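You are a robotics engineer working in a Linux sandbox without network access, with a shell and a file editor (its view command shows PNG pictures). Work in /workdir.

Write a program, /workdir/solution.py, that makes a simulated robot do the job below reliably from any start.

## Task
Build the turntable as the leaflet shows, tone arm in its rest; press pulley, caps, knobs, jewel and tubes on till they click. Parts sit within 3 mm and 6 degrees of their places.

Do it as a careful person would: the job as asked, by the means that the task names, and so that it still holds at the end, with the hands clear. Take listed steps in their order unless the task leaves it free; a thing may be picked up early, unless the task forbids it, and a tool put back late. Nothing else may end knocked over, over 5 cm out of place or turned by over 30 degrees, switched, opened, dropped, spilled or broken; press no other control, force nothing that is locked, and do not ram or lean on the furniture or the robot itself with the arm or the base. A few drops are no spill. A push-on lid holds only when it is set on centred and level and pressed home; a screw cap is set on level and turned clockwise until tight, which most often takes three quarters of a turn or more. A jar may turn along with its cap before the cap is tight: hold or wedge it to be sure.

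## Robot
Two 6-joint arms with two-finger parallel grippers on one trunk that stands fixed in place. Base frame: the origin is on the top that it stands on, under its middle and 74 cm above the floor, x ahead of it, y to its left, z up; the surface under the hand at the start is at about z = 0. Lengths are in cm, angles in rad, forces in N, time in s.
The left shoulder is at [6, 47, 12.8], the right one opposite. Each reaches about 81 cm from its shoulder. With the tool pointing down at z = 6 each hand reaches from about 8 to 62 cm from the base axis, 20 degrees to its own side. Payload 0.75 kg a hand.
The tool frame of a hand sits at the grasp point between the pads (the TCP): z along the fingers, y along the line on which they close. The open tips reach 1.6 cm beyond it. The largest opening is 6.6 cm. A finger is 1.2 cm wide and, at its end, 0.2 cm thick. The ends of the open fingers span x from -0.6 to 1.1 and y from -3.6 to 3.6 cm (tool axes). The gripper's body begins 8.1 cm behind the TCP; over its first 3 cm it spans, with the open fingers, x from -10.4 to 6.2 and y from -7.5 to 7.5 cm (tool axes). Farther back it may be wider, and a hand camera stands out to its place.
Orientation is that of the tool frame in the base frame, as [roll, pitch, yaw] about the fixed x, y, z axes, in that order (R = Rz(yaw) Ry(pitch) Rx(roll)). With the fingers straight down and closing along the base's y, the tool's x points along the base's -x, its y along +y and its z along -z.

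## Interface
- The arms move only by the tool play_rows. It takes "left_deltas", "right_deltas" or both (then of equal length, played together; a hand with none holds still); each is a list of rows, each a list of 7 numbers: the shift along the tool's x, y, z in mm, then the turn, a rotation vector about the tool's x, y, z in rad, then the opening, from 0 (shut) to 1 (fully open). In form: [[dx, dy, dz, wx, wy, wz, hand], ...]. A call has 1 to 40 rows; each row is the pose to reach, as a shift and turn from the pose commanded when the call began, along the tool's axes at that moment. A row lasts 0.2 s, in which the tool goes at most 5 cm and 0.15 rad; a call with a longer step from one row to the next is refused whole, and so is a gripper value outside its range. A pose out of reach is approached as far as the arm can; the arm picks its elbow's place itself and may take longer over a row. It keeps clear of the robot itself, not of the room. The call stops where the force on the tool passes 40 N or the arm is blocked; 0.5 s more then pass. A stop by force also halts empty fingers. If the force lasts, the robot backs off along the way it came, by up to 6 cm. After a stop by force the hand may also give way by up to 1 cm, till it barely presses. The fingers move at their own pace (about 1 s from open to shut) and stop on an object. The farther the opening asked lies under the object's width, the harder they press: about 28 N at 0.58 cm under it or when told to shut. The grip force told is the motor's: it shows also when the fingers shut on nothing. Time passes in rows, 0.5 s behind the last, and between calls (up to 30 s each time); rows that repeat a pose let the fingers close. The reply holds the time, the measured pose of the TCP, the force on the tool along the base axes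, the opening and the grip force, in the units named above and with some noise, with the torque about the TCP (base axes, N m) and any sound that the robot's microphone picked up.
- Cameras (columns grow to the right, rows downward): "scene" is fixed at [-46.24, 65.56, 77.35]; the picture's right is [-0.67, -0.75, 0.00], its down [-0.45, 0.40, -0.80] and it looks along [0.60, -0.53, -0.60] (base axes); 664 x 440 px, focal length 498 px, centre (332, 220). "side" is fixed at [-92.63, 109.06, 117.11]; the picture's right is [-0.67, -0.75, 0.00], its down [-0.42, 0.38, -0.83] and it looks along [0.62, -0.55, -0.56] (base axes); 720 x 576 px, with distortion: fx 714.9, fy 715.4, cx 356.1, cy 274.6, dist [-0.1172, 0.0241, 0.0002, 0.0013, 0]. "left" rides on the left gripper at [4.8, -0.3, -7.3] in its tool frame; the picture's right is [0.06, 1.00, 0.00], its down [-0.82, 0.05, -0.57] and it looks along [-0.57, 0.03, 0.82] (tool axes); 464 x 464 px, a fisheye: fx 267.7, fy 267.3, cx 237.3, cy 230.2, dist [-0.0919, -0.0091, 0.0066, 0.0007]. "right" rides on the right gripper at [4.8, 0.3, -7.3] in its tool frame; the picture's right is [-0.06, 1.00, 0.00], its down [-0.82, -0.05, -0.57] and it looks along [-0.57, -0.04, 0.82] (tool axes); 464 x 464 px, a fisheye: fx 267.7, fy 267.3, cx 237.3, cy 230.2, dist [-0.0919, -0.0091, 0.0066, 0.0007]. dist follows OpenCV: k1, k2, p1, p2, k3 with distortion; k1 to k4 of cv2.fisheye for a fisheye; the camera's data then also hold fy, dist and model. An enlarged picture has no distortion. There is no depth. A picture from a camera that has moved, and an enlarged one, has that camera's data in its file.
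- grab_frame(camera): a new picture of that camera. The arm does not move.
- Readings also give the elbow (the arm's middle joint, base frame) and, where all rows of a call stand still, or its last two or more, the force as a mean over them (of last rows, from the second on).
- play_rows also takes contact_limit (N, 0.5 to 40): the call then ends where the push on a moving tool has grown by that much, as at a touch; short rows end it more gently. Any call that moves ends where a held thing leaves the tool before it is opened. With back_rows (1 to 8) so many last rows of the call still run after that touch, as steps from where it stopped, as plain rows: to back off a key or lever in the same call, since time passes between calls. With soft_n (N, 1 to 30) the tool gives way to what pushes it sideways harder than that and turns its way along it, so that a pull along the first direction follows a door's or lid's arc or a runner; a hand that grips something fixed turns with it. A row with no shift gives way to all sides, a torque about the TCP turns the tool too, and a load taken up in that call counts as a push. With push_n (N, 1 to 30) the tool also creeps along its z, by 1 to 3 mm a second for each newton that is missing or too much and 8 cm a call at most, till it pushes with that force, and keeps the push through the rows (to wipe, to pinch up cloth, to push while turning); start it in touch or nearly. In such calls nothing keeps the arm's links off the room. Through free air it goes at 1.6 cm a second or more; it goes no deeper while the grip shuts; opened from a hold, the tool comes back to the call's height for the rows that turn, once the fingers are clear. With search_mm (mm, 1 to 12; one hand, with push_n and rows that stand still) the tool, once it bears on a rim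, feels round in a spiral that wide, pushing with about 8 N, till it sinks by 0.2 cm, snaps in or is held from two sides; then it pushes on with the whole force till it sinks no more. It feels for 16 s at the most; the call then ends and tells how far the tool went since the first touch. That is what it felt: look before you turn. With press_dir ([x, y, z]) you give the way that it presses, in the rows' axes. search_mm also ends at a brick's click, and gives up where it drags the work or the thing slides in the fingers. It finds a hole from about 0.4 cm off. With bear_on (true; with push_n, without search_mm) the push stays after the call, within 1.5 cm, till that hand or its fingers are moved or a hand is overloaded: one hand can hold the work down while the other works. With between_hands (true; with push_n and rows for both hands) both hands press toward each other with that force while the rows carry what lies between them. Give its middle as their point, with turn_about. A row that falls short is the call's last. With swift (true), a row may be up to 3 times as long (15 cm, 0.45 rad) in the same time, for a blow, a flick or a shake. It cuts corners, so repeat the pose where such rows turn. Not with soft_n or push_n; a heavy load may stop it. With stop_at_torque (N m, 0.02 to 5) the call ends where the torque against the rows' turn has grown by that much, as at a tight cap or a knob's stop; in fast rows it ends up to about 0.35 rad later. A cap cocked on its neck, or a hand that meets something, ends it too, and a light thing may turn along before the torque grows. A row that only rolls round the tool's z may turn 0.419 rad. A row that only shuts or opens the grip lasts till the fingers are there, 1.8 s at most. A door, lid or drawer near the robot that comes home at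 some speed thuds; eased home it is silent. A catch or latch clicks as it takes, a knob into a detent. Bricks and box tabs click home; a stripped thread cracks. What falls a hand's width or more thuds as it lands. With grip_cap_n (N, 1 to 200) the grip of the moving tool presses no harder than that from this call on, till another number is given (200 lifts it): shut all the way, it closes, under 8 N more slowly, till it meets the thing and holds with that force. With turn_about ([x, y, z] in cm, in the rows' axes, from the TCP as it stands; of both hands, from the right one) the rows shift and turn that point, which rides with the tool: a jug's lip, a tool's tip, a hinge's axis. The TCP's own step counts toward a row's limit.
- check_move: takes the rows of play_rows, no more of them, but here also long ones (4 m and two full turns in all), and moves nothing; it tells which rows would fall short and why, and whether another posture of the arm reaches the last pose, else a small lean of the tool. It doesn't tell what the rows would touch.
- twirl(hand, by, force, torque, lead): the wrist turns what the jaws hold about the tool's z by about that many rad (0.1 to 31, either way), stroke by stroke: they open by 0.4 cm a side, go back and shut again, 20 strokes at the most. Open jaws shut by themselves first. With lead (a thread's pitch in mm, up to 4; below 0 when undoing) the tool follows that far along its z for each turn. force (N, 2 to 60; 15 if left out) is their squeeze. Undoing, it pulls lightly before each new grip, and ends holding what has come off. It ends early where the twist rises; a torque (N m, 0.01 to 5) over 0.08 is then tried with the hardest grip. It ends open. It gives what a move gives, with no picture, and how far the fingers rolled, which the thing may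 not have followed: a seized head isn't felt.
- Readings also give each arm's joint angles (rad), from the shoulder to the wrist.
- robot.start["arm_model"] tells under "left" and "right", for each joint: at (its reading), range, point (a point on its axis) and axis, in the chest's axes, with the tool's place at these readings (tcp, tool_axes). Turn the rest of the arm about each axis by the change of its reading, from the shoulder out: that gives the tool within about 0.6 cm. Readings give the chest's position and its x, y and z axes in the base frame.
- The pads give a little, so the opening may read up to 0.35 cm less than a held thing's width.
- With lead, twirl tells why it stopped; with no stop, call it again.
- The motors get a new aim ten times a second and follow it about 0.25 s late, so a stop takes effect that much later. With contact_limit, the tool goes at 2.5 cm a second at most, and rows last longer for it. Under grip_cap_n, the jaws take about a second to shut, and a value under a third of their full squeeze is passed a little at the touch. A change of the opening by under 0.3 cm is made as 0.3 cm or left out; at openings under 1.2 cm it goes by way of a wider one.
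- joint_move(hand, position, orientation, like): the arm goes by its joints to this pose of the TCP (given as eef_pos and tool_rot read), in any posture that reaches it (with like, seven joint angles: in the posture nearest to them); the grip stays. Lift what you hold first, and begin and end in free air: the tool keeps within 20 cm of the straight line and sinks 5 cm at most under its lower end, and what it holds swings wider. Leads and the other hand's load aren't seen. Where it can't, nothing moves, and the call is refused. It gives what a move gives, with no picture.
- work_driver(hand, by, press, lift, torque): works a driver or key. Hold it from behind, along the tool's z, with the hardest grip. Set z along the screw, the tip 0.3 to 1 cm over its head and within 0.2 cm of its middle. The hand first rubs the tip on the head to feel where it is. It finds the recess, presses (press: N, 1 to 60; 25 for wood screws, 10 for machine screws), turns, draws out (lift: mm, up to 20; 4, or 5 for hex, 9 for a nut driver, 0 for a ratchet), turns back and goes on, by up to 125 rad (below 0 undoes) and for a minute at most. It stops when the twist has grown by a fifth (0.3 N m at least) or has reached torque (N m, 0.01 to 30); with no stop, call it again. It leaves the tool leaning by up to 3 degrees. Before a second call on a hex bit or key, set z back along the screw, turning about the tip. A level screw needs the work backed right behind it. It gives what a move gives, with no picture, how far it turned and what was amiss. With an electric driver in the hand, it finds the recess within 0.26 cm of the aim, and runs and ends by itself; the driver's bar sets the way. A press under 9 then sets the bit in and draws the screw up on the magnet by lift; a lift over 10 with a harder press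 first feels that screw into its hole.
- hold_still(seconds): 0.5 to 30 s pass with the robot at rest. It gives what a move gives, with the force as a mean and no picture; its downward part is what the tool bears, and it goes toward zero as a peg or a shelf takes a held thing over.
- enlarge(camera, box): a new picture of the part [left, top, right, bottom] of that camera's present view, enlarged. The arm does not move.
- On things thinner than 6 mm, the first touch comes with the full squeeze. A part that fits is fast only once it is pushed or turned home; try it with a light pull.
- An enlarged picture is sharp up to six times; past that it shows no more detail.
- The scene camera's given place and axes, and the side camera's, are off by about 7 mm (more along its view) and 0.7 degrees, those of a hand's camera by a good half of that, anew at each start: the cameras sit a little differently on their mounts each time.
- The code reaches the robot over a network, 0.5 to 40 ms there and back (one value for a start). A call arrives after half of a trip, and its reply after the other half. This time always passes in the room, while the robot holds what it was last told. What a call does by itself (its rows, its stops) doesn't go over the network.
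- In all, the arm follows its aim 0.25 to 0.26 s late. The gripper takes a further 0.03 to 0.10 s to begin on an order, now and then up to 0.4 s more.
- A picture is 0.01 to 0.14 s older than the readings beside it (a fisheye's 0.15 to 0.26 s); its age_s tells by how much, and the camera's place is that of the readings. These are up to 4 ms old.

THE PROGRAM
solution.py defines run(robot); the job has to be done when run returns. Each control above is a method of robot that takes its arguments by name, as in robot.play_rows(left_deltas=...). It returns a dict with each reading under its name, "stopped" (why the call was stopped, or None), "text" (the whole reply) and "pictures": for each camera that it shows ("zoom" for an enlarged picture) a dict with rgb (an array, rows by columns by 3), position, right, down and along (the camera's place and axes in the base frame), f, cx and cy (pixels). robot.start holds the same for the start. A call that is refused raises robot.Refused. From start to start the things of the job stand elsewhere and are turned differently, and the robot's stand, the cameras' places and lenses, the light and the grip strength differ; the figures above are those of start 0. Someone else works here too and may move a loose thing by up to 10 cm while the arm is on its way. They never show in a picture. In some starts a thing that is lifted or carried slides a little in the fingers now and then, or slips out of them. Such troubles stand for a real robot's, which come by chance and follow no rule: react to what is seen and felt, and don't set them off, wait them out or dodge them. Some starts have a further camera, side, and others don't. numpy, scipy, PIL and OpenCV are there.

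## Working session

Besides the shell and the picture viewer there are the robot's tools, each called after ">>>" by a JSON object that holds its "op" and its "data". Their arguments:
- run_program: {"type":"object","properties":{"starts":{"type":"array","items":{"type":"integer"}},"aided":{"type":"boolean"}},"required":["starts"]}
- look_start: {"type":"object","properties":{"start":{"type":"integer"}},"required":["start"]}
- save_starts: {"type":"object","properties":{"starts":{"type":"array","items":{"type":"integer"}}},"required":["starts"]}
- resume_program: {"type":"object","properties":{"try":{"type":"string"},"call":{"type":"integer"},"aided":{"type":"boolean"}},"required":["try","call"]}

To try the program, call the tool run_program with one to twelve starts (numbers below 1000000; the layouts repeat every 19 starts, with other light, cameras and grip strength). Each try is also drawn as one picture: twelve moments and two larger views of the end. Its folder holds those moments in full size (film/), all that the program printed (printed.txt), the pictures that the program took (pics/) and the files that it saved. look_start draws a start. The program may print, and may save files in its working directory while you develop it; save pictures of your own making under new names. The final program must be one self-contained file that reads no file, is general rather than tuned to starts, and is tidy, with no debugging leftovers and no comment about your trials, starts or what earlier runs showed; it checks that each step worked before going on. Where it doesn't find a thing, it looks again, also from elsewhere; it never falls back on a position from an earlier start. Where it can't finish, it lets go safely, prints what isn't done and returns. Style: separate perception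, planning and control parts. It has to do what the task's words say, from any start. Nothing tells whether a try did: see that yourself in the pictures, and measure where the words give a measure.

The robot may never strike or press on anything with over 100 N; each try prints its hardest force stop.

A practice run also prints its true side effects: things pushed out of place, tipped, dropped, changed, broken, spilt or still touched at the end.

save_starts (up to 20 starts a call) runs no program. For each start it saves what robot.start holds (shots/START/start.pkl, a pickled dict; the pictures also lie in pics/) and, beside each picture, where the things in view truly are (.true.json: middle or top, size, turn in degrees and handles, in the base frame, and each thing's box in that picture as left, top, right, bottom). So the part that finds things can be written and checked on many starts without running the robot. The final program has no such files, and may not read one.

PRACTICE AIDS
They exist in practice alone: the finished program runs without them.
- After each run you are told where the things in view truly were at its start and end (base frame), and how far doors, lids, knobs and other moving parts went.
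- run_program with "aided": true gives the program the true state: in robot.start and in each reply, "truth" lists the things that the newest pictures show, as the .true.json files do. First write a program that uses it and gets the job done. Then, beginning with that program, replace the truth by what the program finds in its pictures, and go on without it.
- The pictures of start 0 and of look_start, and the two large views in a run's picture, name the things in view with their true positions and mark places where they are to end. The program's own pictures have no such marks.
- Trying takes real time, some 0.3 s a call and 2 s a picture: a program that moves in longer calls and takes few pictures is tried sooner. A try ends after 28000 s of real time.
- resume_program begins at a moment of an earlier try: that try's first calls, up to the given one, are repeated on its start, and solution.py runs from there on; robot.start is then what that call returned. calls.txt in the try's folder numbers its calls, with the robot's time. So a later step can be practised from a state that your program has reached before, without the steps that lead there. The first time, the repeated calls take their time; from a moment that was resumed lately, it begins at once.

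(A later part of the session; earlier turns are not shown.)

```bash
cd /workdir && ls && wc -l src/*
```

```text
data
dev
exp
pics
runs
shots
solution.py
src
start0
    13 src/00_head.py
   238 src/10_geometry.py
   191 src/15_kit.py
    75 src/18_arm.py
    28 src/20_hand.py
   130 src/22_room.py
   195 src/30_picture.py
    90 src/35_calibration.py
   197 src/38_view.py
   197 src/39_parts.py
   201 src/50_routes.py
   267 src/55_moves.py
   154 src/60_control.py
    77 src/65_rig.py
   168 src/70_scout.py
   247 src/80_fitter.py
    15 src/90_run.py
  2483 total
```

```bash
cd /workdir && cat src/00_head* src/10_geometry* src/15_kit* src/18_arm* src/20_hand*
```

```text
import collections
import copy
import functools
import itertools
import math
from dataclasses import dataclass, field

import cv2
import numpy as np
from scipy.optimize import least_squares, linear_sum_assignment
from scipy.spatial import ConvexHull
from scipy.spatial.transform import Rotation

# =============================================================================
# Geometry: poses, and the two kinds of solid that everything is described with
# =============================================================================

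UP = np.array([0.0, 0.0, 1.0])


def rot(vector):
    return Rotation.from_rotvec(vector).as_matrix()


def rotvec(matrix):
    return Rotation.from_matrix(matrix).as_rotvec()


def rot_y(angle):
    c, s = math.cos(angle), math.sin(angle)
    return np.array([[c, 0.0, s], [0.0, 1.0, 0.0], [-s, 0.0, c]])


def rot_z(angle):
    c, s = math.cos(angle), math.sin(angle)
    return np.array([[c, -s, 0.0], [s, c, 0.0], [0.0, 0.0, 1.0]])


def pose(position=(0.0, 0.0, 0.0), rotation=None):
    T = np.eye(4)
    T[:3, 3] = position
    if rotation is not None:
        T[:3, :3] = rotation
    return T


def inverse(T):
    return pose(-T[:3, :3].T @ T[:3, 3], T[:3, :3].T)


def apply(T, points):
    return np.asarray(points, float) @ T[:3, :3].T + T[:3, 3]


def shifted(T, shift):
    return pose(T[:3, 3] + shift, T[:3, :3])


def nudged(T, step):
    """T shifted by step[:3] and turned about its own origin by step[3:], both in the outer axes."""
    return pose(T[:3, 3] + step[:3], rot(step[3:]) @ T[:3, :3])


def difference(T, origin):
    """The step that nudges `origin` into T."""
    return np.concatenate([T[:3, 3] - origin[:3, 3], rotvec(T[:3, :3] @ origin[:3, :3].T)])


def unit(vector):
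    return vector / (np.linalg.norm(vector, axis=-1, keepdims=True) + 1e-12)


def wrap(angle):
    return (angle + math.pi) % (2 * math.pi) - math.pi


def yaw_of(T):
    return math.atan2(T[1, 0], T[0, 0])


def turn_between(a, b):
    """The shortest rotation that takes direction a to direction b."""
    axis = np.cross(a, b)
    return rot(unit(axis) * math.atan2(np.linalg.norm(axis), np.dot(a, b)))


def sample_line(a, b, spacing):
    count = max(2, int(np.linalg.norm(b - a) / spacing))
    share = (np.arange(count)[:, None] + 0.5) / count
    return a + share * (b - a), np.tile(unit(b - a), (count, 1))


def sample_circle(radius, z, spacing):
    count = max(10, int(2 * math.pi * radius / spacing))
    angle = np.arange(count) * 2 * math.pi / count
    c, s = np.cos(angle), np.sin(angle)
    return np.stack([radius * c, radius * s, np.full(count, z)], 1), np.stack([-s, c, 0 * s], 1)


class Lathe:
    """A turned solid. `profile` runs up its outside as (radius, height).

    `rings` are the circles that show on it, if other than the profile's corners.
    """

    def __init__(self, profile, rings=None, at=None):
        self.profile = np.array(profile, float)
        self.rings = list(profile if rings is None else rings)
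        self.at = np.eye(4) if at is None else at
        self.radius = self.profile[:, 0].max()
        self.foot, self.top = self.profile[0, 1], self.profile[-1, 1]
        self.cones = [(a, b) for a, b in zip(self.profile, self.profile[1:]) if b[1] > a[1]]
        self.centre = apply(self.at, [0, 0, (self.foot + self.top) / 2])
        self.extent = math.hypot(self.radius, (self.top - self.foot) / 2)
        self.slim = self.radius < 3.0 and self.top - self.foot > 0.15

    def moved(self, T):
        other = copy.copy(self)
        other.at, other.centre = T @ self.at, apply(T, self.centre)
        return other

    def edges(self, eye, spacing):
        """Points and tangents along all creases and along the outline as seen from `eye`."""
        eye = apply(inverse(self.at), eye)
        pieces = [(np.zeros((0, 3)),) * 2] + [sample_circle(r, z, spacing) for r, z in self.rings]
        away, bearing = math.hypot(eye[0], eye[1]), math.atan2(eye[1], eye[0])
        for (r0, z0), (r1, z1) in self.cones:
            level = r0 + (r1 - r0) * (eye[2] - z0) / (z1 - z0)
            if abs(level) < away and math.hypot(r1 - r0, z1 - z0) > 2 * spacing:
                for angle in bearing + np.array([-1, 1]) * math.acos(level / away):
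                    out = np.array([math.cos(angle), math.sin(angle), 0.0])
                    pieces.append(sample_line(out * r0 + UP * z0, out * r1 + UP * z1, spacing))
        points, tangents = map(np.concatenate, zip(*pieces))
        return apply(self.at, points), tangents @ self.at[:3, :3].T

    def hides(self, eye, points, skin=0.012):
        """For each point, whether this solid lies between it and the eye."""
        back = inverse(self.at)
        p = apply(back, points)
        d = apply(back, eye) - p
        dz = np.where(np.abs(d[:, 2]) < 1e-9, 1e-9, d[:, 2])
        hidden = np.zeros(len(p), bool)
        for (r0, z0), (r1, z1) in self.cones:
            ta, tb = (z0 + skin / 4 - p[:, 2]) / dz, (z1 - skin / 4 - p[:, 2]) / dz
            lo, hi = np.maximum(np.minimum(ta, tb), 0.0), np.minimum(np.maximum(ta, tb), 1.0)
            slope = (r1 - r0) / (z1 - z0)
            r, dr = r0 - skin + slope * (p[:, 2] - z0), slope * dz
            a = d[:, 0] ** 2 + d[:, 1] ** 2 - dr ** 2
            b = p[:, 0] * d[:, 0] + p[:, 1] * d[:, 1] - r * dr
            c = p[:, 0] ** 2 + p[:, 1] ** 2 - r ** 2
            for t in (lo, hi, np.clip(-b / np.maximum(a, 1e-9), lo, hi)):
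                hidden |= (lo < hi) & ((a * t + 2 * b) * t + c < 0)
        return hidden

    def distance(self, points):
        """Signed distance from the solid, taken as a stack of cylinders."""
        p = apply(inverse(self.at), points)
        radial = np.hypot(p[..., 0], p[..., 1])
        nearest = np.inf
        for (r0, z0), (r1, z1) in self.cones:
            out, off = radial - max(r0, r1), np.maximum(z0 - p[..., 2], p[..., 2] - z1)
            gap = np.hypot(np.maximum(out, 0), np.maximum(off, 0)) + np.minimum(np.maximum(out, off), 0)
            nearest = np.minimum(nearest, gap)
        return nearest

    def surface(self, spacing):
        """Points spread over the side and the ends."""
        heights = np.linspace(self.foot, self.top, int((self.top - self.foot) / spacing) + 2)
        circles = [(np.interp(z, self.profile[:, 1], self.profile[:, 0]), z) for z in heights]
        circles += [(r, self.foot) for r in np.arange(0, self.profile[0, 0], spacing)]
        return apply(self.at, np.concatenate([sample_circle(r, z, spacing)[0] for r, z in circles]))


class Block:
    """A convex solid with the given corners. `creases`, if given, pairs the corners of the edges that show."""

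    def __init__(self, corners, creases=None):
        self.corners = np.array(corners, float)
        hull = ConvexHull(self.corners)
        self.planes = hull.equations[np.unique(hull.equations.round(6), axis=0, return_index=True)[1]]
        self.creases = creases or [np.delete(simplex, k) for i, simplex in enumerate(hull.simplices)
                                   for k, j in enumerate(hull.neighbors[i])
                                   if i < j and hull.equations[i, :3] @ hull.equations[j, :3] < 0.97]
        self.centre = (self.corners.min(0) + self.corners.max(0)) / 2
        self.extent = np.linalg.norm(self.corners - self.centre, axis=1).max()
        self.slim = self.extent < 4.0

    def moved(self, T):
        other = copy.copy(self)
        normals = self.planes[:, :3] @ T[:3, :3].T
        other.planes = np.column_stack([normals, self.planes[:, 3] - normals @ T[:3, 3]])
        other.corners, other.centre = apply(T, self.corners), apply(T, self.centre)
        return other

    def edges(self, eye, spacing):
        pieces = [sample_line(self.corners[i], self.corners[j], spacing) for i, j in self.creases]
        return tuple(map(np.concatenate, zip(*pieces)))

    def hides(self, eye, points, skin=0.012):
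        height = points @ self.planes[:, :3].T + self.planes[:, 3] + skin
        rate = (eye - points) @ self.planes[:, :3].T
        t = -height / np.where(np.abs(rate) < 1e-9, 1e-9, rate)
        return np.where(rate <= -1e-9, t, 0.0).max(1).clip(0) < np.where(rate > -1e-9, t, 1.0).min(1).clip(None, 1)

    def distance(self, points):
        """Signed distance from the farthest face plane: never more than the true distance."""
        return (points @ self.planes[:, :3].T + self.planes[:, 3]).max(-1)

    def surface(self, spacing):
        low, high = self.corners.min(0), self.corners.max(0)
        axes = [np.linspace(a, b, int((b - a) / spacing) + 2) for a, b in zip(low, high)]
        grid = np.stack(np.meshgrid(*axes), -1).reshape(-1, 3)
        depth = self.distance(grid)
        return np.concatenate([self.corners, self.edges(None, spacing)[0], grid[(depth < 1e-6) & (depth > -spacing / 2)]])


def box(x, y, z):
    return Block(list(itertools.product(x, y, z)))


def post(x, y, profile, rings=None):
    return Lathe(profile, rings, pose((x, y, 0.0)))


def rod(start, end, radius):
    along = np.subtract(end, start)
    return Lathe([(radius, 0.0), (radius, np.linalg.norm(along))], [], pose(start, turn_between(UP, unit(along))))


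def moved(solids, T):
    return [solid.moved(T) for solid in solids]


def hidden_by(solids, eye, points):
    """For each point, whether any of the solids hides it from the eye."""
    hidden = np.zeros(len(points), bool)
    rays = unit(points - eye)
    for solid in solids:
        to_centre = solid.centre - eye
        near = ~hidden & (to_centre @ to_centre - (rays @ to_centre) ** 2 < solid.extent ** 2)
        if near.any():
            hidden[near] = solid.hides(eye, points[near])
    return hidden


def visible_edges(solids, eye, spacing):
    points, tangents = map(np.concatenate, zip(*[solid.edges(eye, spacing) for solid in solids]))
    seen = ~hidden_by(solids, eye, points)
    return points[seen], tangents[seen]


# =============================================================================
# The kit: shapes of the plinth and the parts (cm), and the leaflet's steps
# =============================================================================

DECK_HEIGHT = 4.6     # the plinth's frame lies in the middle of its deck


def pin(x, y, radius, foot, top):
    tip = max(radius - 0.12, radius * 2 / 3)
    return post(x, y, [(radius, foot), (radius, top - 0.22), (tip, top)], [(radius, foot), (tip, top)])


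def socket(x, y, outer, inner, height):
    return post(x, y, [(outer, 0.0), (outer, height - 0.13)], [(outer, 0.0), (outer, height), (inner, height - 0.12)])


def knob_shaft(x, y):
    corners = [(x + 0.605 * math.sin(k * math.pi / 3), y + 0.605 * math.cos(k * math.pi / 3), z)
               for k in range(6) for z in (0.0, 0.21)]
    return [Block(corners), pin(x, y, 0.3, 0.21, 1.2)]


WELL, IDLER_PIN, SPINDLE = (-12.82, 0.5), (-11.14, 2.45), (-7.0, 0.5)
LAMP, CAPACITOR_RING, PILLAR_PIN, REST_PEG = (1.8, -9.0), (1.2, 8.8), (6.2, 5.5), (6.2, -3.5)
KNOB_SHAFTS = [(-14.9, -8.3), (13.8, -3.8), (13.8, -8.2)]
TUBE_SOCKETS = [(13.8, 8.5), (13.8, 4.6), (13.8, 0.7)]

PLINTH = [box((-17.0, 17.0), (-11.0, 11.0), (-3.72, 0.0)),
          post(*WELL, [(1.97, -0.1), (1.97, 0.02)], [(1.97, 0.025)]),
          post(*IDLER_PIN, [(0.5, 0.0), (0.5, 1.4)]), pin(*IDLER_PIN, 0.3, 1.4, 3.0),
          pin(*SPINDLE, 0.36, 0.0, 6.32),
          post(*LAMP, [(0.9, 0.0), (0.9, 0.23)], [(0.9, 0.23)]), pin(*LAMP, 0.4, 0.23, 1.03),
          socket(*CAPACITOR_RING, 1.325, 1.037, 1.0), pin(*PILLAR_PIN, 0.4, 0.0, 2.2),
          Block([(REST_PEG[0] + i * x, REST_PEG[1] + j * y, z) for i in (-1, 1) for j in (-1, 1)
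                 for x, y, z in ((0.3, 0.6, 0.0), (0.3, 0.6, 1.41), (0.176, 0.475, 1.62))]),
          *[solid for shaft in KNOB_SHAFTS for solid in knob_shaft(*shaft)],
          *[socket(*place, 1.428, 1.14, 0.7) for place in TUBE_SOCKETS]]


def wheel(radius, height, bore, *marks, chamfer=0.06):
    side = [(radius, chamfer), (radius, height - chamfer), (radius - chamfer, height)]
    return [Lathe([(radius - chamfer, 0.0), *side], side + [(r, height) for r in (bore, *marks)])]


def cap(radius, shoulder, crown, height, *marks):
    profile = [(radius, 0.0), (radius, shoulder), (crown, height)]
    return [Lathe(profile, profile + [(r, height) for r in marks])]


# Hues against that of the green table (see `hue`): the usual one, and its spread.
PAINTS = {"table": ((0.0, 0.0, -0.1), (0.05, 0.05, 0.35)), "wood": ((0.75, -0.12, -0.3), (0.17, 0.13, 0.35)),
          "black": ((0.16, 0.21, -0.8), (0.06, 0.07, 0.32)), "steel": ((0.15, 0.21, 0.2), (0.05, 0.05, 0.33)),
          "cream": ((0.19, 0.08, 0.25), (0.06, 0.07, 0.4)), "glass": ((0.1, 0.13, -0.38), (0.06, 0.08, 0.28)),
          "brass": ((0.41, -0.8, -0.4), (0.11, 0.28, 0.45)), "brown": ((0.37, 0.01, -0.8), (0.11, 0.08, 0.3)),
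          "orange": ((0.62, -0.38, -0.25), (0.13, 0.18, 0.4)), "red": ((1.15, 0.07, -0.48), (0.16, 0.11, 0.32)),
          "green": ((-0.83, -0.48, -0.48), (0.18, 0.12, 0.3)), "blue": ((-0.2, 0.53, -0.15), (0.12, 0.12, 0.35))}


def band(colour, radius, height):
    """A circle of points where a part has this colour."""
    return colour, sample_circle(radius + 0.005, height + 0.005, 0.35)[0]


def stripe(colour, start, end):
    return colour, sample_line(np.array(start), np.array(end), 0.25)[0]


def faces(colour, radius, height):
    """Such circles on the top and on the underside."""
    return [band(colour, radius, height), band(colour, radius, -0.01)]


@dataclass(frozen=True)
class Hold:
    """A place where the fingers can take a part."""
    width: float            # between the fingers
    height: float           # of the fingertips' ends above the part's foot
    spin: int = 0           # the way round the part (degrees)
    along: float = 0.0      # off its axis, along its y: good for carrying only


@dataclass(eq=False)
class Kind:
    """A kind of part. Its frame lies at its foot, z up along the axis by which it is fitted."""
    name: str
    solids: list
    paint: list
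    holds: list
    turns: int = 0      # 0 if it is round, else how many ways round look the same

    def __post_init__(self):
        self.points = np.concatenate([solid.surface(0.3) for solid in self.solids])
        self.centre = (self.points.min(0) + self.points.max(0)) / 2
        self.extent = np.linalg.norm(self.points - self.centre, axis=1).max()
        self.height = self.points[:, 2].max()
        self.painted = np.concatenate([points for _, points in self.paint])
        self.paints = [colour for colour, points in self.paint for _ in points]


MOTOR = Kind("motor",
             [Lathe([(1.5, 0.0), (1.6, 0.1), (1.6, 3.3), (1.5, 3.4)], [(1.6, 0.1), (1.6, 3.3), (1.5, 3.4), (0.42, 3.42)]),
              pin(0, 0, 0.2, 3.4, 4.6)],
             [band("steel", 1.2, 3.4), band("steel", 0.7, 3.4), band("brass", 0.3, 3.42)], [Hold(3.2, 2.65)])
PULLEY = Kind("motor pulley", cap(0.75, 1.0, 0.45, 1.3),
              [band("brass", 0.25, 1.3), band("brass", 0.6, 1.15), band("brass", 0.75, 0.5), band("brass", 0.55, -0.01)], [Hold(1.5, 0.35)])
IDLER = Kind("idler wheel", wheel(1.74, 0.9, 0.435, 1.2),
             faces("steel", 0.8, 0.9) + faces("black", 1.46, 0.9), [Hold(3.48, 0.25)])
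BEARING = Kind("thrust bearing", wheel(1.1, 1.2, 0.495),
               faces("steel", 0.77, 1.2), [Hold(2.2, 0.35)])
DRUM = Kind("drive drum", wheel(2.7, 2.5, 0.495, chamfer=0.1),
            faces("blue", 1.0, 2.5) + faces("blue", 2.2, 2.5) + [band("blue", 2.7, 1.2)], [Hold(5.4, 1.4)])
IDLER_CAP = Kind("idler cap", cap(0.7, 0.75, 0.4, 1.05),
                 [band("red", 0.2, 1.05), band("red", 0.55, 0.9), band("red", 0.7, 0.4), band("red", 0.55, -0.01)], [Hold(1.4, 0.22)])
JEWEL = Kind("lamp jewel", cap(0.8, 1.1, 0.5, 1.4),
             [band("green", 0.25, 1.4), band("green", 0.65, 1.25), band("green", 0.8, 0.5), band("green", 0.65, -0.01)], [Hold(1.6, 0.35)])
KNOB = Kind("knob", cap(1.16, 1.42, 0.86, 1.72, 0.7),
            [band("brass", 0.4, 1.75), band("cream", 1.0, 1.58), band("cream", 1.16, 0.9), band("cream", 0.8, -0.01)], [Hold(2.3, 0.5)])
CAPACITOR = Kind("capacitor",
                 [Lathe([(0.9, 0.0), (1.0, 0.1), (1.0, 3.7), (0.9, 3.8)], [(1.0, 0.1), (0.9, 3.8), (0.7, 3.8)])],
                 [band("steel", 0.4, 3.8), band("orange", 0.82, 3.8), band("orange", 1.0, 3.0), band("orange", 1.0, 2.0),
                  band("orange", 0.7, -0.01)],
                 [Hold(2.0, 2.0)])
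TUBE = Kind("tube",
            [Lathe([(1.0, 0.0), (1.1, 0.15), (1.1, 1.6), (1.06, 1.6), (1.06, 4.4), (0.76, 5.0), (0.3, 5.3)],
                   [(1.0, 0.0), (1.1, 1.6)])],
            [band("brown", 1.1, 0.5), band("brown", 1.1, 1.15), band("glass", 1.06, 2.4), band("glass", 1.06, 3.4)],
            [Hold(2.12, 2.3)])
PLATTER = Kind("platter",
               [Lathe([(9.0, 0.0), (9.0, 2.4), (8.9, 2.5), (1.9, 2.5), (1.9, 3.72), (1.82, 3.8)],
                      [(9.0, 2.4), (8.73, 2.5), (1.9, 2.51), (1.9, 3.72), (0.495, 3.8)])],
               [band("cream", 1.2, 3.8), band("black", 3.5, 2.5), band("black", 8.0, 2.5)], [Hold(3.8, 2.8)])
SPINDLE_CAP = Kind("spindle cap", cap(0.96, 1.05, 0.66, 1.35),
                   [band("black", 0.35, 1.35), band("black", 0.8, 1.2), band("black", 0.96, 0.5), band("black", 0.7, -0.01)], [Hold(1.92, 0.35)])
REST = Kind("arm rest",
            [box((-0.94, 0.94), (-1.2, 1.2), (0.0, 2.05)), box((-0.8, 0.8), (-0.56, 0.56), (2.05, 4.8)),
             *[Block([(side * x, y, z) for y in (-0.56, 0.56)
                      for x, z in ((0.5, 4.8), (0.8, 4.8), (0.8, 5.82), (0.5, 5.5))]) for side in (1, -1)]],
            [stripe("black", (x, y, 2.1), (x, y, 4.7)) for x, y in ((0.81, 0), (-0.81, 0), (0, 0.57), (0, -0.57))]
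            + [stripe("black", (-0.6, y, z), (0.6, y, z)) for y, z in ((0.9, 2.06), (-0.9, 2.06), (0.0, 4.81))],
            [Hold(1.12, 3.0), Hold(1.6, 3.0, 90)], turns=2)
PILLAR = Kind("arm pillar",
              [Lathe([(1.3, 0.0), (1.3, 2.4), (0.9, 3.0), (0.9, 3.98)], [(1.3, 0.05), (1.3, 2.4), (0.9, 3.98)]),
               pin(0, 0, 0.35, 3.98, 5.78)],
              [band("steel", 0.63, 3.98), band("steel", 0.08, 5.78)], [Hold(2.6, 1.3)])
TONE_ARM = Kind("tone arm",
                [Lathe([(1.07, 0.0), (1.07, 2.0)], [(1.07, 0.02), (1.07, 2.0), (0.48, 2.0)]),
                 box((-0.5, 0.5), (0.85, 4.3), (0.9, 1.6)), pin(0, 3.45, 0.3, 1.6, 3.05),
                 rod((0, -1.0, 1.3), (0, -12.1, 1.3), 0.33), box((-0.86, 0.86), (-15.25, -12.1), (1.0, 1.6)),
                 box((-0.72, 0.72), (-14.95, -12.8), (0.0, 1.0))],
                [band("black", 0.78, 2.0), stripe("black", (0, 1.3, 1.61), (0, 2.8, 1.61)),
                 stripe("steel", (0, -2.0, 1.64), (0, -11.0, 1.64)), stripe("black", (0, -12.5, 1.61), (0, -15.0, 1.61))],
                [Hold(2.14, 0.6, 90), Hold(2.14, 0.6, -90), Hold(0.66, 0.75, 90, -4.5), Hold(0.66, 0.75, -90, -4.5)],
                turns=1)
COUNTERWEIGHT = Kind("counterweight", wheel(1.25, 1.3, 0.435),
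                     faces("steel", 0.8, 1.3), [Hold(2.5, 0.4)])


@dataclass(eq=False)
class Seat:
    """Where a part belongs, in the plinth's frame."""
    kind: Kind
    place: tuple
    height: float       # of the part's foot once it is home
    mouth: float        # of the part's foot when it first meets its pin or socket
    clicks: bool = False

    @property
    def pose(self):
        return pose((*self.place, self.height))

    @property
    def solids(self):
        return moved(self.kind.solids, self.pose)


STEPS = [Seat(MOTOR, WELL, -2.4, 0.0),
         Seat(PULLEY, WELL, 1.3, 2.2, clicks=True),
         Seat(IDLER, IDLER_PIN, 1.4, 3.0), Seat(BEARING, SPINDLE, 0.0, 6.32),
         Seat(DRUM, SPINDLE, 1.2, 6.32), Seat(IDLER_CAP, IDLER_PIN, 2.35, 3.0, clicks=True),
         Seat(JEWEL, LAMP, 0.25, 1.03, clicks=True),
         *[Seat(KNOB, shaft, 0.25, 1.2, clicks=True) for shaft in KNOB_SHAFTS],
         Seat(CAPACITOR, CAPACITOR_RING, 0.0, 1.0),
         *[Seat(TUBE, place, 0.0, 0.7, clicks=True) for place in TUBE_SOCKETS],
         Seat(PLATTER, SPINDLE, 1.7, 4.3),
         Seat(SPINDLE_CAP, SPINDLE, 5.5, 6.32, clicks=True),
         Seat(REST, REST_PEG, 0.0, 1.62), Seat(PILLAR, PILLAR_PIN, 0.0, 2.2),
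         Seat(TONE_ARM, PILLAR_PIN, 3.98, 5.78),
         Seat(COUNTERWEIGHT, (PILLAR_PIN[0], PILLAR_PIN[1] + 3.45), 5.45, 7.03)]
KINDS = list(dict.fromkeys(seat.kind for seat in STEPS))


# =============================================================================
# The robot: kinematics of an arm, and the shape of a hand
# =============================================================================

SIDES = ("left", "right")
SHOULDER = {"left": np.array([6.0, 47.0, 12.8]), "right": np.array([6.0, -47.0, 12.8])}
UPPER_ARM, ELBOW_KINK = math.hypot(30.0, 5.955), math.atan2(5.955, 30.0)
FOREARM, WRIST_TO_TOOL = 30.0, 19.97

# Joints: waist, shoulder, elbow, forearm roll, wrist pitch, wrist roll. The limits leave room for calibration.
JOINT_LOW = np.array([-2.9, -1.7, 0.42, -2.9, 0.2, -2.9])
JOINT_HIGH = np.array([2.9, 1.19, 2.9, 2.9, 2.14, 2.9])
JOINT_STIFFNESS = np.array([43.0, 265.0, 227.0, 10.4, 37.0, 10.4])     # N m / rad


def joint_frames(side, q):
    """The axis of each joint, a point on that axis, and the tool's pose."""
    waist = rot_z(q[0])
    elbow = SHOULDER[side] + waist @ rot_y(q[1] + ELBOW_KINK)[:, 2] * UPPER_ARM
    forearm = waist @ rot_y(q[1] + q[2]) @ rot_z(q[3])
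    wrist = elbow + forearm[:, 2] * FOREARM
    tool = forearm @ rot_y(q[4]) @ rot_z(q[5])
    axes = np.array([UP, waist[:, 1], waist[:, 1], forearm[:, 2], forearm[:, 1], tool[:, 2]])
    points = np.array([SHOULDER[side], SHOULDER[side], elbow, wrist, wrist, wrist])
    return axes, points, pose(wrist + tool[:, 2] * WRIST_TO_TOOL, tool)


def tool_pose(side, q):
    return joint_frames(side, q)[2]


def joints_for(side, T):
    """The joint angles that give a tool pose; the arm is left stretched towards a pose that is too far."""
    wrist = T[:3, 3] - WRIST_TO_TOOL * T[:3, 2] - SHOULDER[side]
    waist, out = math.atan2(wrist[1], wrist[0]), math.hypot(wrist[0], wrist[1])
    cosine = min(max((wrist @ wrist - UPPER_ARM ** 2 - FOREARM ** 2) / (2 * UPPER_ARM * FOREARM), -1.0), 1.0)
    bend = math.acos(cosine)
    lean = math.atan2(out, wrist[2]) - math.atan2(FOREARM * math.sin(bend), UPPER_ARM + FOREARM * cosine)
    M = (rot_z(waist) @ rot_y(lean + bend)).T @ T[:3, :3]
    return np.array([waist, lean - ELBOW_KINK, bend + ELBOW_KINK, math.atan2(M[1, 2], M[0, 2]),
                     math.acos(min(max(M[2, 2], -1.0), 1.0)), math.atan2(M[2, 1], -M[2, 0])])


def within_limits(q, slack=0.0):
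    return bool(np.all((q > JOINT_LOW - slack) & (q < JOINT_HIGH + slack)))


def gravity_load(side, q):
    """Roughly the torque (N m) that the arm's own weight puts on each joint."""
    axes, points, tool = joint_frames(side, q)
    shoulder, elbow, wrist = points[1:4]
    links = [(0.8, shoulder + 0.65 * (elbow - shoulder), 2), (0.9, (elbow + wrist) / 2, 3),
             (1.0, wrist + 8 * tool[:3, 2] - 0.5 * tool[:3, 0], 6)]
    load = np.zeros(6)
    for mass, centre, joints in links:
        lever = centre - points[:joints]
        load[:joints] += 0.0981 * mass * (axes[:joints, 1] * lever[:, 0] - axes[:joints, 0] * lever[:, 1])
    return load


def wind_up(side, q, force, point):
    """How far each joint's aim must lead it for the hand to push with this force at this point."""
    axes, points, _ = joint_frames(side, q)
    return np.cross(axes, (point - points) / 100) @ force / JOINT_STIFFNESS


def hand_down(position, heading, tilt=0.0):
    """A tool pose with the fingers down, the camera looking towards `heading`, and the tips swung that way."""
    return pose(position, rot_z(heading) @ rot_y(math.pi - tilt))


def heading_to(side, point):
    return math.atan2(point[1] - SHOULDER[side][1], point[0] - SHOULDER[side][0])


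# =============================================================================
# The hand's shape, in the tool frame
# =============================================================================

TIP_X, TIP_Z = 0.33, 1.6      # middle of the fingertips' ends
PINCH = np.array([TIP_X, 0.0, TIP_Z - 0.3])     # the point of the tool that is put on a part's axis
FULL_OPENING = 6.6

# Sections through one shut finger, from the tip back: (z, least x, most x, inner y, outer y).
FINGER_SECTIONS = [(TIP_Z, -0.19, 0.85, -0.01, 0.04), (-2.0, -1.5, 1.62, 0.355, 1.51),
                   (-4.8, -3.2, 3.5, 0.6, 2.8), (-7.3, -2.8, 3.0, 0.5, 2.8)]

HAND_BODY = [box((-3.4, 3.6), (-7.7, 7.7), (-9.9, -7.35)),       # rail
             box((-11.2, -3.0), (-2.5, 2.5), (-14.0, -9.0)),     # bracket
             box((-3.2, 3.2), (-3.5, 3.5), (-22.0, -9.9)),       # wrist
             box((3.0, 6.4), (-1.4, 1.4), (-9.6, -7.0))]         # camera


@functools.lru_cache(maxsize=64)
def fingers(opening):
    """The solids of both fingers; the first two are the tips, with the edges that the hand's camera sees."""
    solids = []
    for pair in zip(FINGER_SECTIONS, FINGER_SECTIONS[1:]):
        corners = np.array([(x, y + opening / 2, z) for z, x0, x1, y0, y1 in pair for y in (y0, y1) for x in (x0, x1)])
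        solids += [Block(corners * [1, side, 1], [(0, 1), (0, 4), (3, 7)]) for side in (1, -1)]
    return solids
```

```bash
cd /workdir && cat src/22_room* src/30_picture* src/35_cal*
```

```text
# =============================================================================
# The room: what else stands on the table, and where everything is
# =============================================================================

MAST = [Lathe([(5.0, 0.0), (5.0, 4.8), (3.8, 4.8), (3.8, 9.5)]), rod((0, 0, 8), (-19, 0, 60), 2.6)]
LEAFLET_STAND = Block([(x, y, z) for y in (-21.2, 21.2) for x, z in ((0, 0), (0, 0.5), (14.9, 26.3), (19.5, 0))])
UNSEEN_STAND = Block([(x, y, z) for y in (-45.0, 45.0) for x, z in ((45, 0), (60, 26.3), (65, 0))])
TABLE_AREA = ((-4.0, 76.0), (-86.0, 86.0))     # the table lies within this
SAFE_AREA = ((-4.0, 66.0), (-56.0, 68.0))      # and no wall stands within this


def arm_base(side):
    x, y, _ = SHOULDER[side]
    return [post(x, y, [(7.5, 0.0), (7.5, 7.5), (5.5, 7.5), (5.5, 15.5)]), box((x - 20, x), (y - 7, y + 7), (0, 6))]


def base_margin(side, points):
    """How far these points of a hand stay outside the space that the robot keeps free about that arm's base."""
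    radii = np.interp(points[:, 2], [0, 3, 6, 9, 12, 15, 18, 24], [9.4, 10.8, 12.0, 9.6, 7.3, 8.2, 8.6, 4.5])
    return (np.linalg.norm((points - SHOULDER[side])[:, :2], axis=1) - radii).min()


BASE_PLATES = [post(x, y, [(10.9, -1.0), (10.9, 0.6)]) for x, y, _ in SHOULDER.values()]


def arm_links(side, q):
    shoulder, elbow, wrist = joint_frames(side, q)[1][1:4]
    knee = shoulder + 30.0 * rot_z(q[0]) @ rot_y(q[1])[:, 2]
    return [rod(shoulder, knee, 3.8), rod(knee - 0.5 * (elbow - knee), elbow, 3.8), rod(elbow, wrist, 3.8)]


def whole_arm(side, q):
    return arm_links(side, q) + moved(fingers(FULL_OPENING) + HAND_BODY, tool_pose(side, q))


@dataclass(eq=False)
class Part:
    kind: Kind
    pose: np.ndarray
    stays_in_reach: bool = False

    @property
    def solids(self):
        return moved(self.kind.solids, self.pose)

    @property
    def centre(self):
        return apply(self.pose, self.kind.centre)

    @property
    def level(self):
        """The height of what it rests on."""
        lowest = apply(self.pose, self.kind.points)[:, 2].min()
        return next((level for level in (0.0, DECK_HEIGHT) if abs(lowest - level) < 0.6), lowest)


class World:
    """What is known of the table and the things on it."""

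    def __init__(self):
        self.plinth = None
        self.stand = UNSEEN_STAND
        self.table = SAFE_AREA
        self.loose = []      # parts that lie about
        self.filled = []     # seats that have their part
        self.clicked = []    # seats whose part has been heard to click

    def is_done(self, seat):
        return seat in self.filled and (seat in self.clicked or not seat.clicks)

    def vacate(self, seat):
        self.filled = [other for other in self.filled if other is not seat]
        self.clicked = [other for other in self.clicked if other is not seat]

    def furniture(self):
        return [self.stand, *MAST, *arm_base("left"), *arm_base("right")]

    def turntable(self):
        """The plinth with the parts fitted so far, in the plinth's frame."""
        return PLINTH + [solid for seat in self.filled for solid in seat.solids]

    def things(self, without=None):
        """The turntable and the loose parts, in the base frame."""
        solids = [] if self.plinth is None else moved(self.turntable(), self.plinth)
        return solids + [solid for part in self.loose if part is not without for solid in part.solids]

    def beyond_deck(self, points):
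        """How far points lie outside the deck, seen from above."""
        return (np.abs(apply(inverse(self.plinth), points)[..., :2]) - [17.0, 11.0]).max(-1)

    def tiles(self):
        """Points in the plinth's frame, one within 5 cm of each place where a part may come to lie on the turntable."""
        tiles = [(x, y, 0.0) for x in (-12.6, -4.2, 4.2, 12.6) for y in (-7.2, 0.0, 7.2)]
        if any(seat.kind is PLATTER for seat in self.filled):
            tiles += [(SPINDLE[0] + x, SPINDLE[1] + y, 4.2) for x in (-4.5, 4.5) for y in (-4.5, 4.5)]
        return np.array(tiles)

    def has_room_for(self, part):
        """Whether the part can be there without cutting into what is known."""
        return all(solid.distance(apply(part.pose, part.kind.points)).min() > -0.45 for solid in self.things())

    def missing(self):
        """The kinds of the parts that are neither fitted nor known to lie somewhere, one entry a part."""
        kinds = [seat.kind for seat in STEPS if seat not in self.filled]
        for part in self.loose:
            if part.kind in kinds:
                kinds.remove(part.kind)
        return kinds

    def when_due(self, kind, tidied):
        """This world as it will be when the last part of a kind is due, and that part's seat.
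        Unless `tidied`, the parts that are fitted by then also still lie about."""
        later = copy.copy(self)
        seat = [seat for seat in STEPS if seat.kind is kind][-1]
        later.filled = STEPS[:STEPS.index(seat)]
        later.loose = [part for part in self.loose if not tidied or KINDS.index(part.kind) >= KINDS.index(kind)]
        return later, seat

    def take_note(self, part):
        """Enters a sighted part. Returns whether that told anything new."""
        for known in self.loose:
            if known.kind is part.kind and np.linalg.norm(known.centre - part.centre) < 1.8:
                known.pose = part.pose
                return False
        if part.kind not in self.missing():
            return False
        self.loose.append(part)
        return True


# =============================================================================
# Perception: pictures, and fitting known shapes to their edges
# =============================================================================

PIXEL_ORIGIN = -0.5
FISHEYE_RADIUS = 250.0
EDGE_NOISE, EDGE_HALF = 1.5, 5.0     # slopes of colour that count as no edge, and as half a clear one


def values_at(image, pixels):
    """An image's values at an array of pixels with two leading dimensions."""
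    return cv2.remap(image, np.asarray(pixels, np.float32), None, cv2.INTER_LINEAR, borderMode=cv2.BORDER_REPLICATE)


class Picture:
    """One picture with its lens. Points are given in the camera's frame (right, down, along)."""

    def __init__(self, data):
        self.rgb = np.asarray(data["rgb"], np.float32)
        self.size = np.array(self.rgb.shape[1::-1])
        self.focal = np.array([data["f"], data.get("fy", data["f"])])
        self.centre = np.array([data["cx"], data["cy"]]) + PIXEL_ORIGIN
        self.fisheye = np.array(data["dist"]) if data.get("model") == "fisheye" else None
        self.smooth = cv2.GaussianBlur(self.rgb, (0, 0), 0.9)
        self.evened = self.smooth * np.float32(np.clip(140 / (np.percentile(self.rgb, 75) + 1), 0.8, 2.2))
        self._edge_maps = {}

    def project(self, points):
        if self.fisheye is None:
            return points[..., :2] / np.maximum(points[..., 2:], 1e-3) * self.focal + self.centre
        radial = np.linalg.norm(points[..., :2], axis=-1, keepdims=True) + 1e-12
        return points[..., :2] / radial * self.bend(np.arctan2(radial, points[..., 2:])) * self.focal + self.centre

    def bend(self, angle):
        k, a = self.fisheye, angle * angle
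        return angle * (1 + a * (k[0] + a * (k[1] + a * (k[2] + a * k[3]))))

    def rays(self, pixels):
        """Unit directions through the given pixels."""
        flat = (np.asarray(pixels, float) - self.centre) / self.focal
        if self.fisheye is None:
            return unit(np.concatenate([flat, np.ones_like(flat[..., :1])], -1))
        table = np.linspace(0, 1.6, 400)
        angle = np.interp(np.linalg.norm(flat, axis=-1, keepdims=True), self.bend(table), table)
        return np.concatenate([unit(flat) * np.sin(angle), np.cos(angle)], -1)

    def grid(self, stride=1):
        """Unit directions through every `stride`-th pixel."""
        u, v = (np.arange(0, size, stride) + (stride - 1) / 2 for size in self.size)
        return self.rays(np.stack(np.meshgrid(u, v), -1))

    def shows(self, points, margin=3.0):
        pixels = self.project(points)
        inside = np.all((pixels > margin) & (pixels < self.size - 1 - margin), -1) & (points[..., 2] > 0.5)
        if self.fisheye is not None:
            inside &= np.linalg.norm(pixels - self.centre, axis=-1) < FISHEYE_RADIUS - margin
        return inside

    def scale(self, point):
        """Pixels per cm at a point."""
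        return self.focal[0] / (np.linalg.norm(point) if self.fisheye is not None else max(point[2], 1.0))

    def trace(self, points, tangents):
        """Pixels of edge points, and the edges' normals in the picture."""
        pixels = self.project(points)
        along = unit(self.project(points + 1e-3 * tangents) - pixels)
        return pixels, np.stack([-along[..., 1], along[..., 0]], -1)

    def find_edges(self, pixels, normals, reach):
        """For each point, the offset along its normal of the likeliest edge, and that edge's clarity (0 to 1)."""
        steps = np.arange(-reach - 1.5, reach + 1.51, 0.5)
        across = pixels[:, None] + steps[:, None] * normals[:, None]
        aside = np.stack([normals[:, 1], -normals[:, 0]], 1)[:, None] * 1.5
        left, middle, right = (values_at(self.evened, across + side * aside) for side in (-1, 0, 1))
        profile = (left + middle + right) / 3
        slope = np.linalg.norm(profile[:, 2:] - profile[:, :-2], axis=2)
        askew = np.linalg.norm(right - left, axis=2)[:, 2:-2] / 3
        before, here, after = slope[:, :-2], slope[:, 1:-1], slope[:, 2:]
        strength = np.maximum(here - 1.5 * askew - EDGE_NOISE, 0) * ((here >= before) & (here > after))
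        clarity = strength / (strength + EDGE_HALF)
        best = np.argmax(clarity * np.exp(-0.8 * (steps[2:-2] / reach) ** 2), axis=1)
        before, here, after, clarity = (a[np.arange(len(best)), best] for a in (before, here, after, clarity))
        fine = 0.25 * (before - after) / np.minimum(before - 2 * here + after, -1e-6)
        return steps[2:-2][best] + np.clip(fine, -0.25, 0.25), clarity

    def edge_maps(self, slack):
        """For each of eight edge directions, how clearly such an edge lies within `slack` pixels of each pixel."""
        if slack not in self._edge_maps:
            gx, gy = (cv2.Sobel(self.evened, cv2.CV_32F, *order, scale=1 / 8) for order in ((1, 0), (0, 1)))
            xx, xy, yy = (gx * gx).sum(2), (gx * gy).sum(2), (gy * gy).sum(2)
            maps = []
            for angle in np.arange(8) * math.pi / 8:
                c, s = math.cos(angle), math.sin(angle)
                across, along = (np.sqrt(np.maximum(a * a * xx + 2 * a * b * xy + b * b * yy, 0))
                                 for a, b in ((c, s), (-s, c)))
                strength = np.maximum(across - 1.5 * along - EDGE_NOISE, 0)
                clarity = cv2.dilate(strength / (strength + EDGE_HALF), np.ones((2 * slack + 1,) * 2))
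                maps.append(cv2.GaussianBlur(clarity, (0, 0), 0.5 + 0.5 * slack))
            self._edge_maps[slack] = maps
        return self._edge_maps[slack]


def showing(picture, T, points, screens):
    """Which points of a thing that stands at T are in the picture and not behind the screens.

    `screens` lists (solids, pose) of other things that may stand in the way.
    """
    keep = picture.shows(apply(T, points))
    for others, at in screens:
        keep[keep] = ~hidden_by(others, inverse(at)[:3, 3], apply(inverse(at) @ T, points[keep]))
    return keep


def edges_in(picture, solids, T, screens=(), pitch=4.0, most=900):
    """The edge points and tangents of `solids` (in their own frame) that show when they stand at T."""
    nearest = min((apply(T, solid.centre) for solid in solids), key=np.linalg.norm)
    points, tangents = visible_edges(solids, inverse(T)[:3, 3], max(pitch / picture.scale(nearest), 0.02))
    keep = np.flatnonzero(showing(picture, T, points, screens))
    keep = keep[np.unique(np.linspace(0, len(keep) - 1, min(most, len(keep))).astype(int))]
    return points[keep], tangents[keep]


def sweep(picture, solids, T, reach, screens=(), slack=1, marks=()):
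    """Slide the outline of `solids` over the picture by up to `reach` pixels. Returns the best score and pose.

    `marks` pairs further points of the solids with maps that tell how well each pixel suits them.
    """
    points, tangents = edges_in(picture, solids, T, screens, most=300)
    if len(points) < 10:
        return 0.0, T
    pixels, normals = picture.trace(apply(T, points), tangents @ T[:3, :3].T)
    bins = np.round(np.arctan2(normals[:, 1], normals[:, 0]) * 8 / math.pi).astype(int) % 8
    maps, reach = picture.edge_maps(slack), int(reach)
    scores = summed_windows([maps[k] for k in bins], pixels, reach)
    if marks:
        spots, suits = zip(*marks)
        scores = (scores + summed_windows(suits, picture.project(apply(T, spots)), reach)) / 2
    v, u = np.unravel_index(np.argmax(scores), scores.shape)
    middle = pixels.mean(0)
    turn = turn_between(*picture.rays([middle, middle + [u - reach, v - reach]]))
    return float(scores[v, u]), pose(rotation=turn) @ T


def summed_windows(maps, pixels, reach):
    """The mean of the square windows about each pixel in its map."""
    total, side = np.zeros((2 * reach + 1,) * 2, np.float32), 2 * reach + 1
    for image, (u, v) in zip(maps, np.round(pixels).astype(int) - reach):
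        window = image[max(v, 0):max(v + side, 0), max(u, 0):max(u + side, 0)]
        total[max(-v, 0):, max(-u, 0):][:window.shape[0], :window.shape[1]] += window
    return total / len(pixels)


@dataclass
class Fit:
    pose: np.ndarray          # of the thing, in the camera's frame
    information: np.ndarray   # what the edges alone tell about nudges of that pose
    support: float            # how clearly the expected edges were found, 0 to 1
    count: int                # edge points that were looked for


def fit_edges(pictures, solids, start, prior, screens=(), reaches=(8, 5, 3, 2, 2), expected=None):
    """Move `solids` from pose `start` till their edges lie on those of the pictures (all from one viewpoint).

    `prior` is the information matrix that holds the pose near `expected`.
    """
    T, expected = start, start if expected is None else expected
    information, support, count = np.zeros((6, 6)), 0.0, 0
    for reach in reaches:
        found = []
        for picture in pictures:
            points, tangents = edges_in(picture, solids, T, screens)
            if len(points) > 5:
                pixels, normals = picture.trace(apply(T, points), tangents @ T[:3, :3].T)
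                offsets, clarity = picture.find_edges(pixels, normals, reach)
                found.append((picture, points, normals, (pixels * normals).sum(1) + offsets, clarity))
        if not found:
            return Fit(T, np.zeros((6, 6)), 0.0, 0)

        def misses(at):
            return np.concatenate([(p.project(apply(at, points)) * normals).sum(1) - levels
                                   for p, points, normals, levels, _ in found])

        clarity = np.concatenate([entry[4] for entry in found])
        miss = misses(T)
        slopes = np.stack([(misses(nudged(T, step)) - miss) / 1e-4 for step in 1e-4 * np.eye(6)], 1)
        pull, step = difference(expected, T), np.zeros(6)
        for width in (0.6 * reach, 0.4 * reach, 0.3 * reach, 0.25 * reach):
            weights = clarity ** 2 / (1 + ((miss + slopes @ step) / width) ** 2) ** 2 / (0.75 * reach) ** 2
            information = slopes.T @ (weights[:, None] * slopes)
            step = np.linalg.solve(information + prior, prior @ pull - slopes.T @ (weights * miss))
        T = nudged(T, step)
        support, count = float(np.mean(clarity * np.exp(-((miss + slopes @ step) / 1.2) ** 2))), len(miss)
    return Fit(T, information, support, count)


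# =============================================================================
# Perception: calibrating the joints' zeros and the hand cameras on the plinth
# =============================================================================

def firmness(shift, turn):
    """The information matrix of a pose known within `shift` cm and `turn` degrees (one value or three each)."""
    return np.diag(np.concatenate([np.broadcast_to(shift, 3), np.radians(np.broadcast_to(turn, 3))]) ** -2.0)


def in_axes(rotation, information):
    """An information matrix re-expressed in the frame where its own axes are the columns of `rotation`."""
    turn = np.kron(np.eye(2), rotation)
    return turn @ information @ turn.T


def camera_pose(data):
    axes = np.stack([data["right"], data["down"], data["along"]], 1)
    return pose(data["position"], Rotation.from_matrix(axes).as_matrix())


def read_pose(reply, side):
    return pose(reply[f"{side}_eef_pos"], Rotation.from_euler("xyz", reply[f"{side}_tool_rot"]).as_matrix())


class ArmModel:
    """What turns an arm's readings into true poses: the joints' zero errors and the camera's place on the hand."""

    def __init__(self, side, nominal_camera):
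        self.side = side
        self.nominal_camera = nominal_camera
        self.set(np.zeros(12))

    def set(self, errors):
        self.errors = errors
        self.camera = nudged(self.nominal_camera, errors[6:])

    def true_joints(self, read):
        return read + self.errors[:6]

    def read_joints(self, true):
        return true - self.errors[:6]

    def camera_at(self, read):
        return tool_pose(self.side, self.true_joints(read)) @ self.camera


class Calibration:
    """Fits both arms' errors, and the plinth's place, to sightings of the plinth and of the fingertips."""

    SPREAD = np.concatenate([np.radians([1.2, 0.7, 0.8, 2.5, 1.3, 3.5]), [0.35] * 3, np.radians([0.35] * 3)])

    def __init__(self, models):
        self.models = models
        self.plinth_sightings, self.finger_sightings = [], []

    @staticmethod
    def whitener(fit, play, pivot):
        """Scales a fit's miss to standard deviations, given `play` (cm, degrees) of the pose about `pivot`."""
        lever = np.eye(6)
        lever[:3, 3:] = np.cross(fit.pose[:3, 3] - pivot, np.eye(3))
        spread = 6 * np.linalg.inv(fit.information + firmness(20, 40)) + lever @ np.linalg.inv(firmness(*play)) @ lever.T
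        return np.linalg.cholesky(np.linalg.inv(spread)).T

    def add_plinth(self, side, read, fit):
        tool = inverse(self.models[side].camera)[:3, 3]
        self.plinth_sightings.append((side, read, fit.pose, self.whitener(fit, (0.07, 0.15), tool)))

    def add_fingers(self, side, fit):
        self.finger_sightings.append((side, fit.pose, self.whitener(fit, (0.03, 0.1), fit.pose[:3, 3])))

    def solve(self, plinth):
        """Updates the arms' models and returns the plinth's pose."""
        def unpack(x):
            for side, errors in zip(SIDES, x[4:].reshape(2, 12)):
                self.models[side].set(errors * self.SPREAD)
            return pose((x[0], x[1], DECK_HEIGHT + 0.1 * x[3]), rot_z(x[2]))

        def misses(x):
            at = unpack(x)
            seen = [scale @ difference(sighted, inverse(self.models[side].camera_at(read)) @ at)
                    for side, read, sighted, scale in self.plinth_sightings]
            held = [scale @ difference(sighted, inverse(self.models[side].camera))
                    for side, sighted, scale in self.finger_sightings]
            return np.concatenate([x[3:], *seen, *held])

        start = np.concatenate([plinth[:2, 3], [yaw_of(plinth), 0.0],
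                                *[self.models[side].errors / self.SPREAD for side in SIDES]])
        return unpack(least_squares(misses, start, loss="soft_l1", f_scale=2.5, max_nfev=12).x)
```

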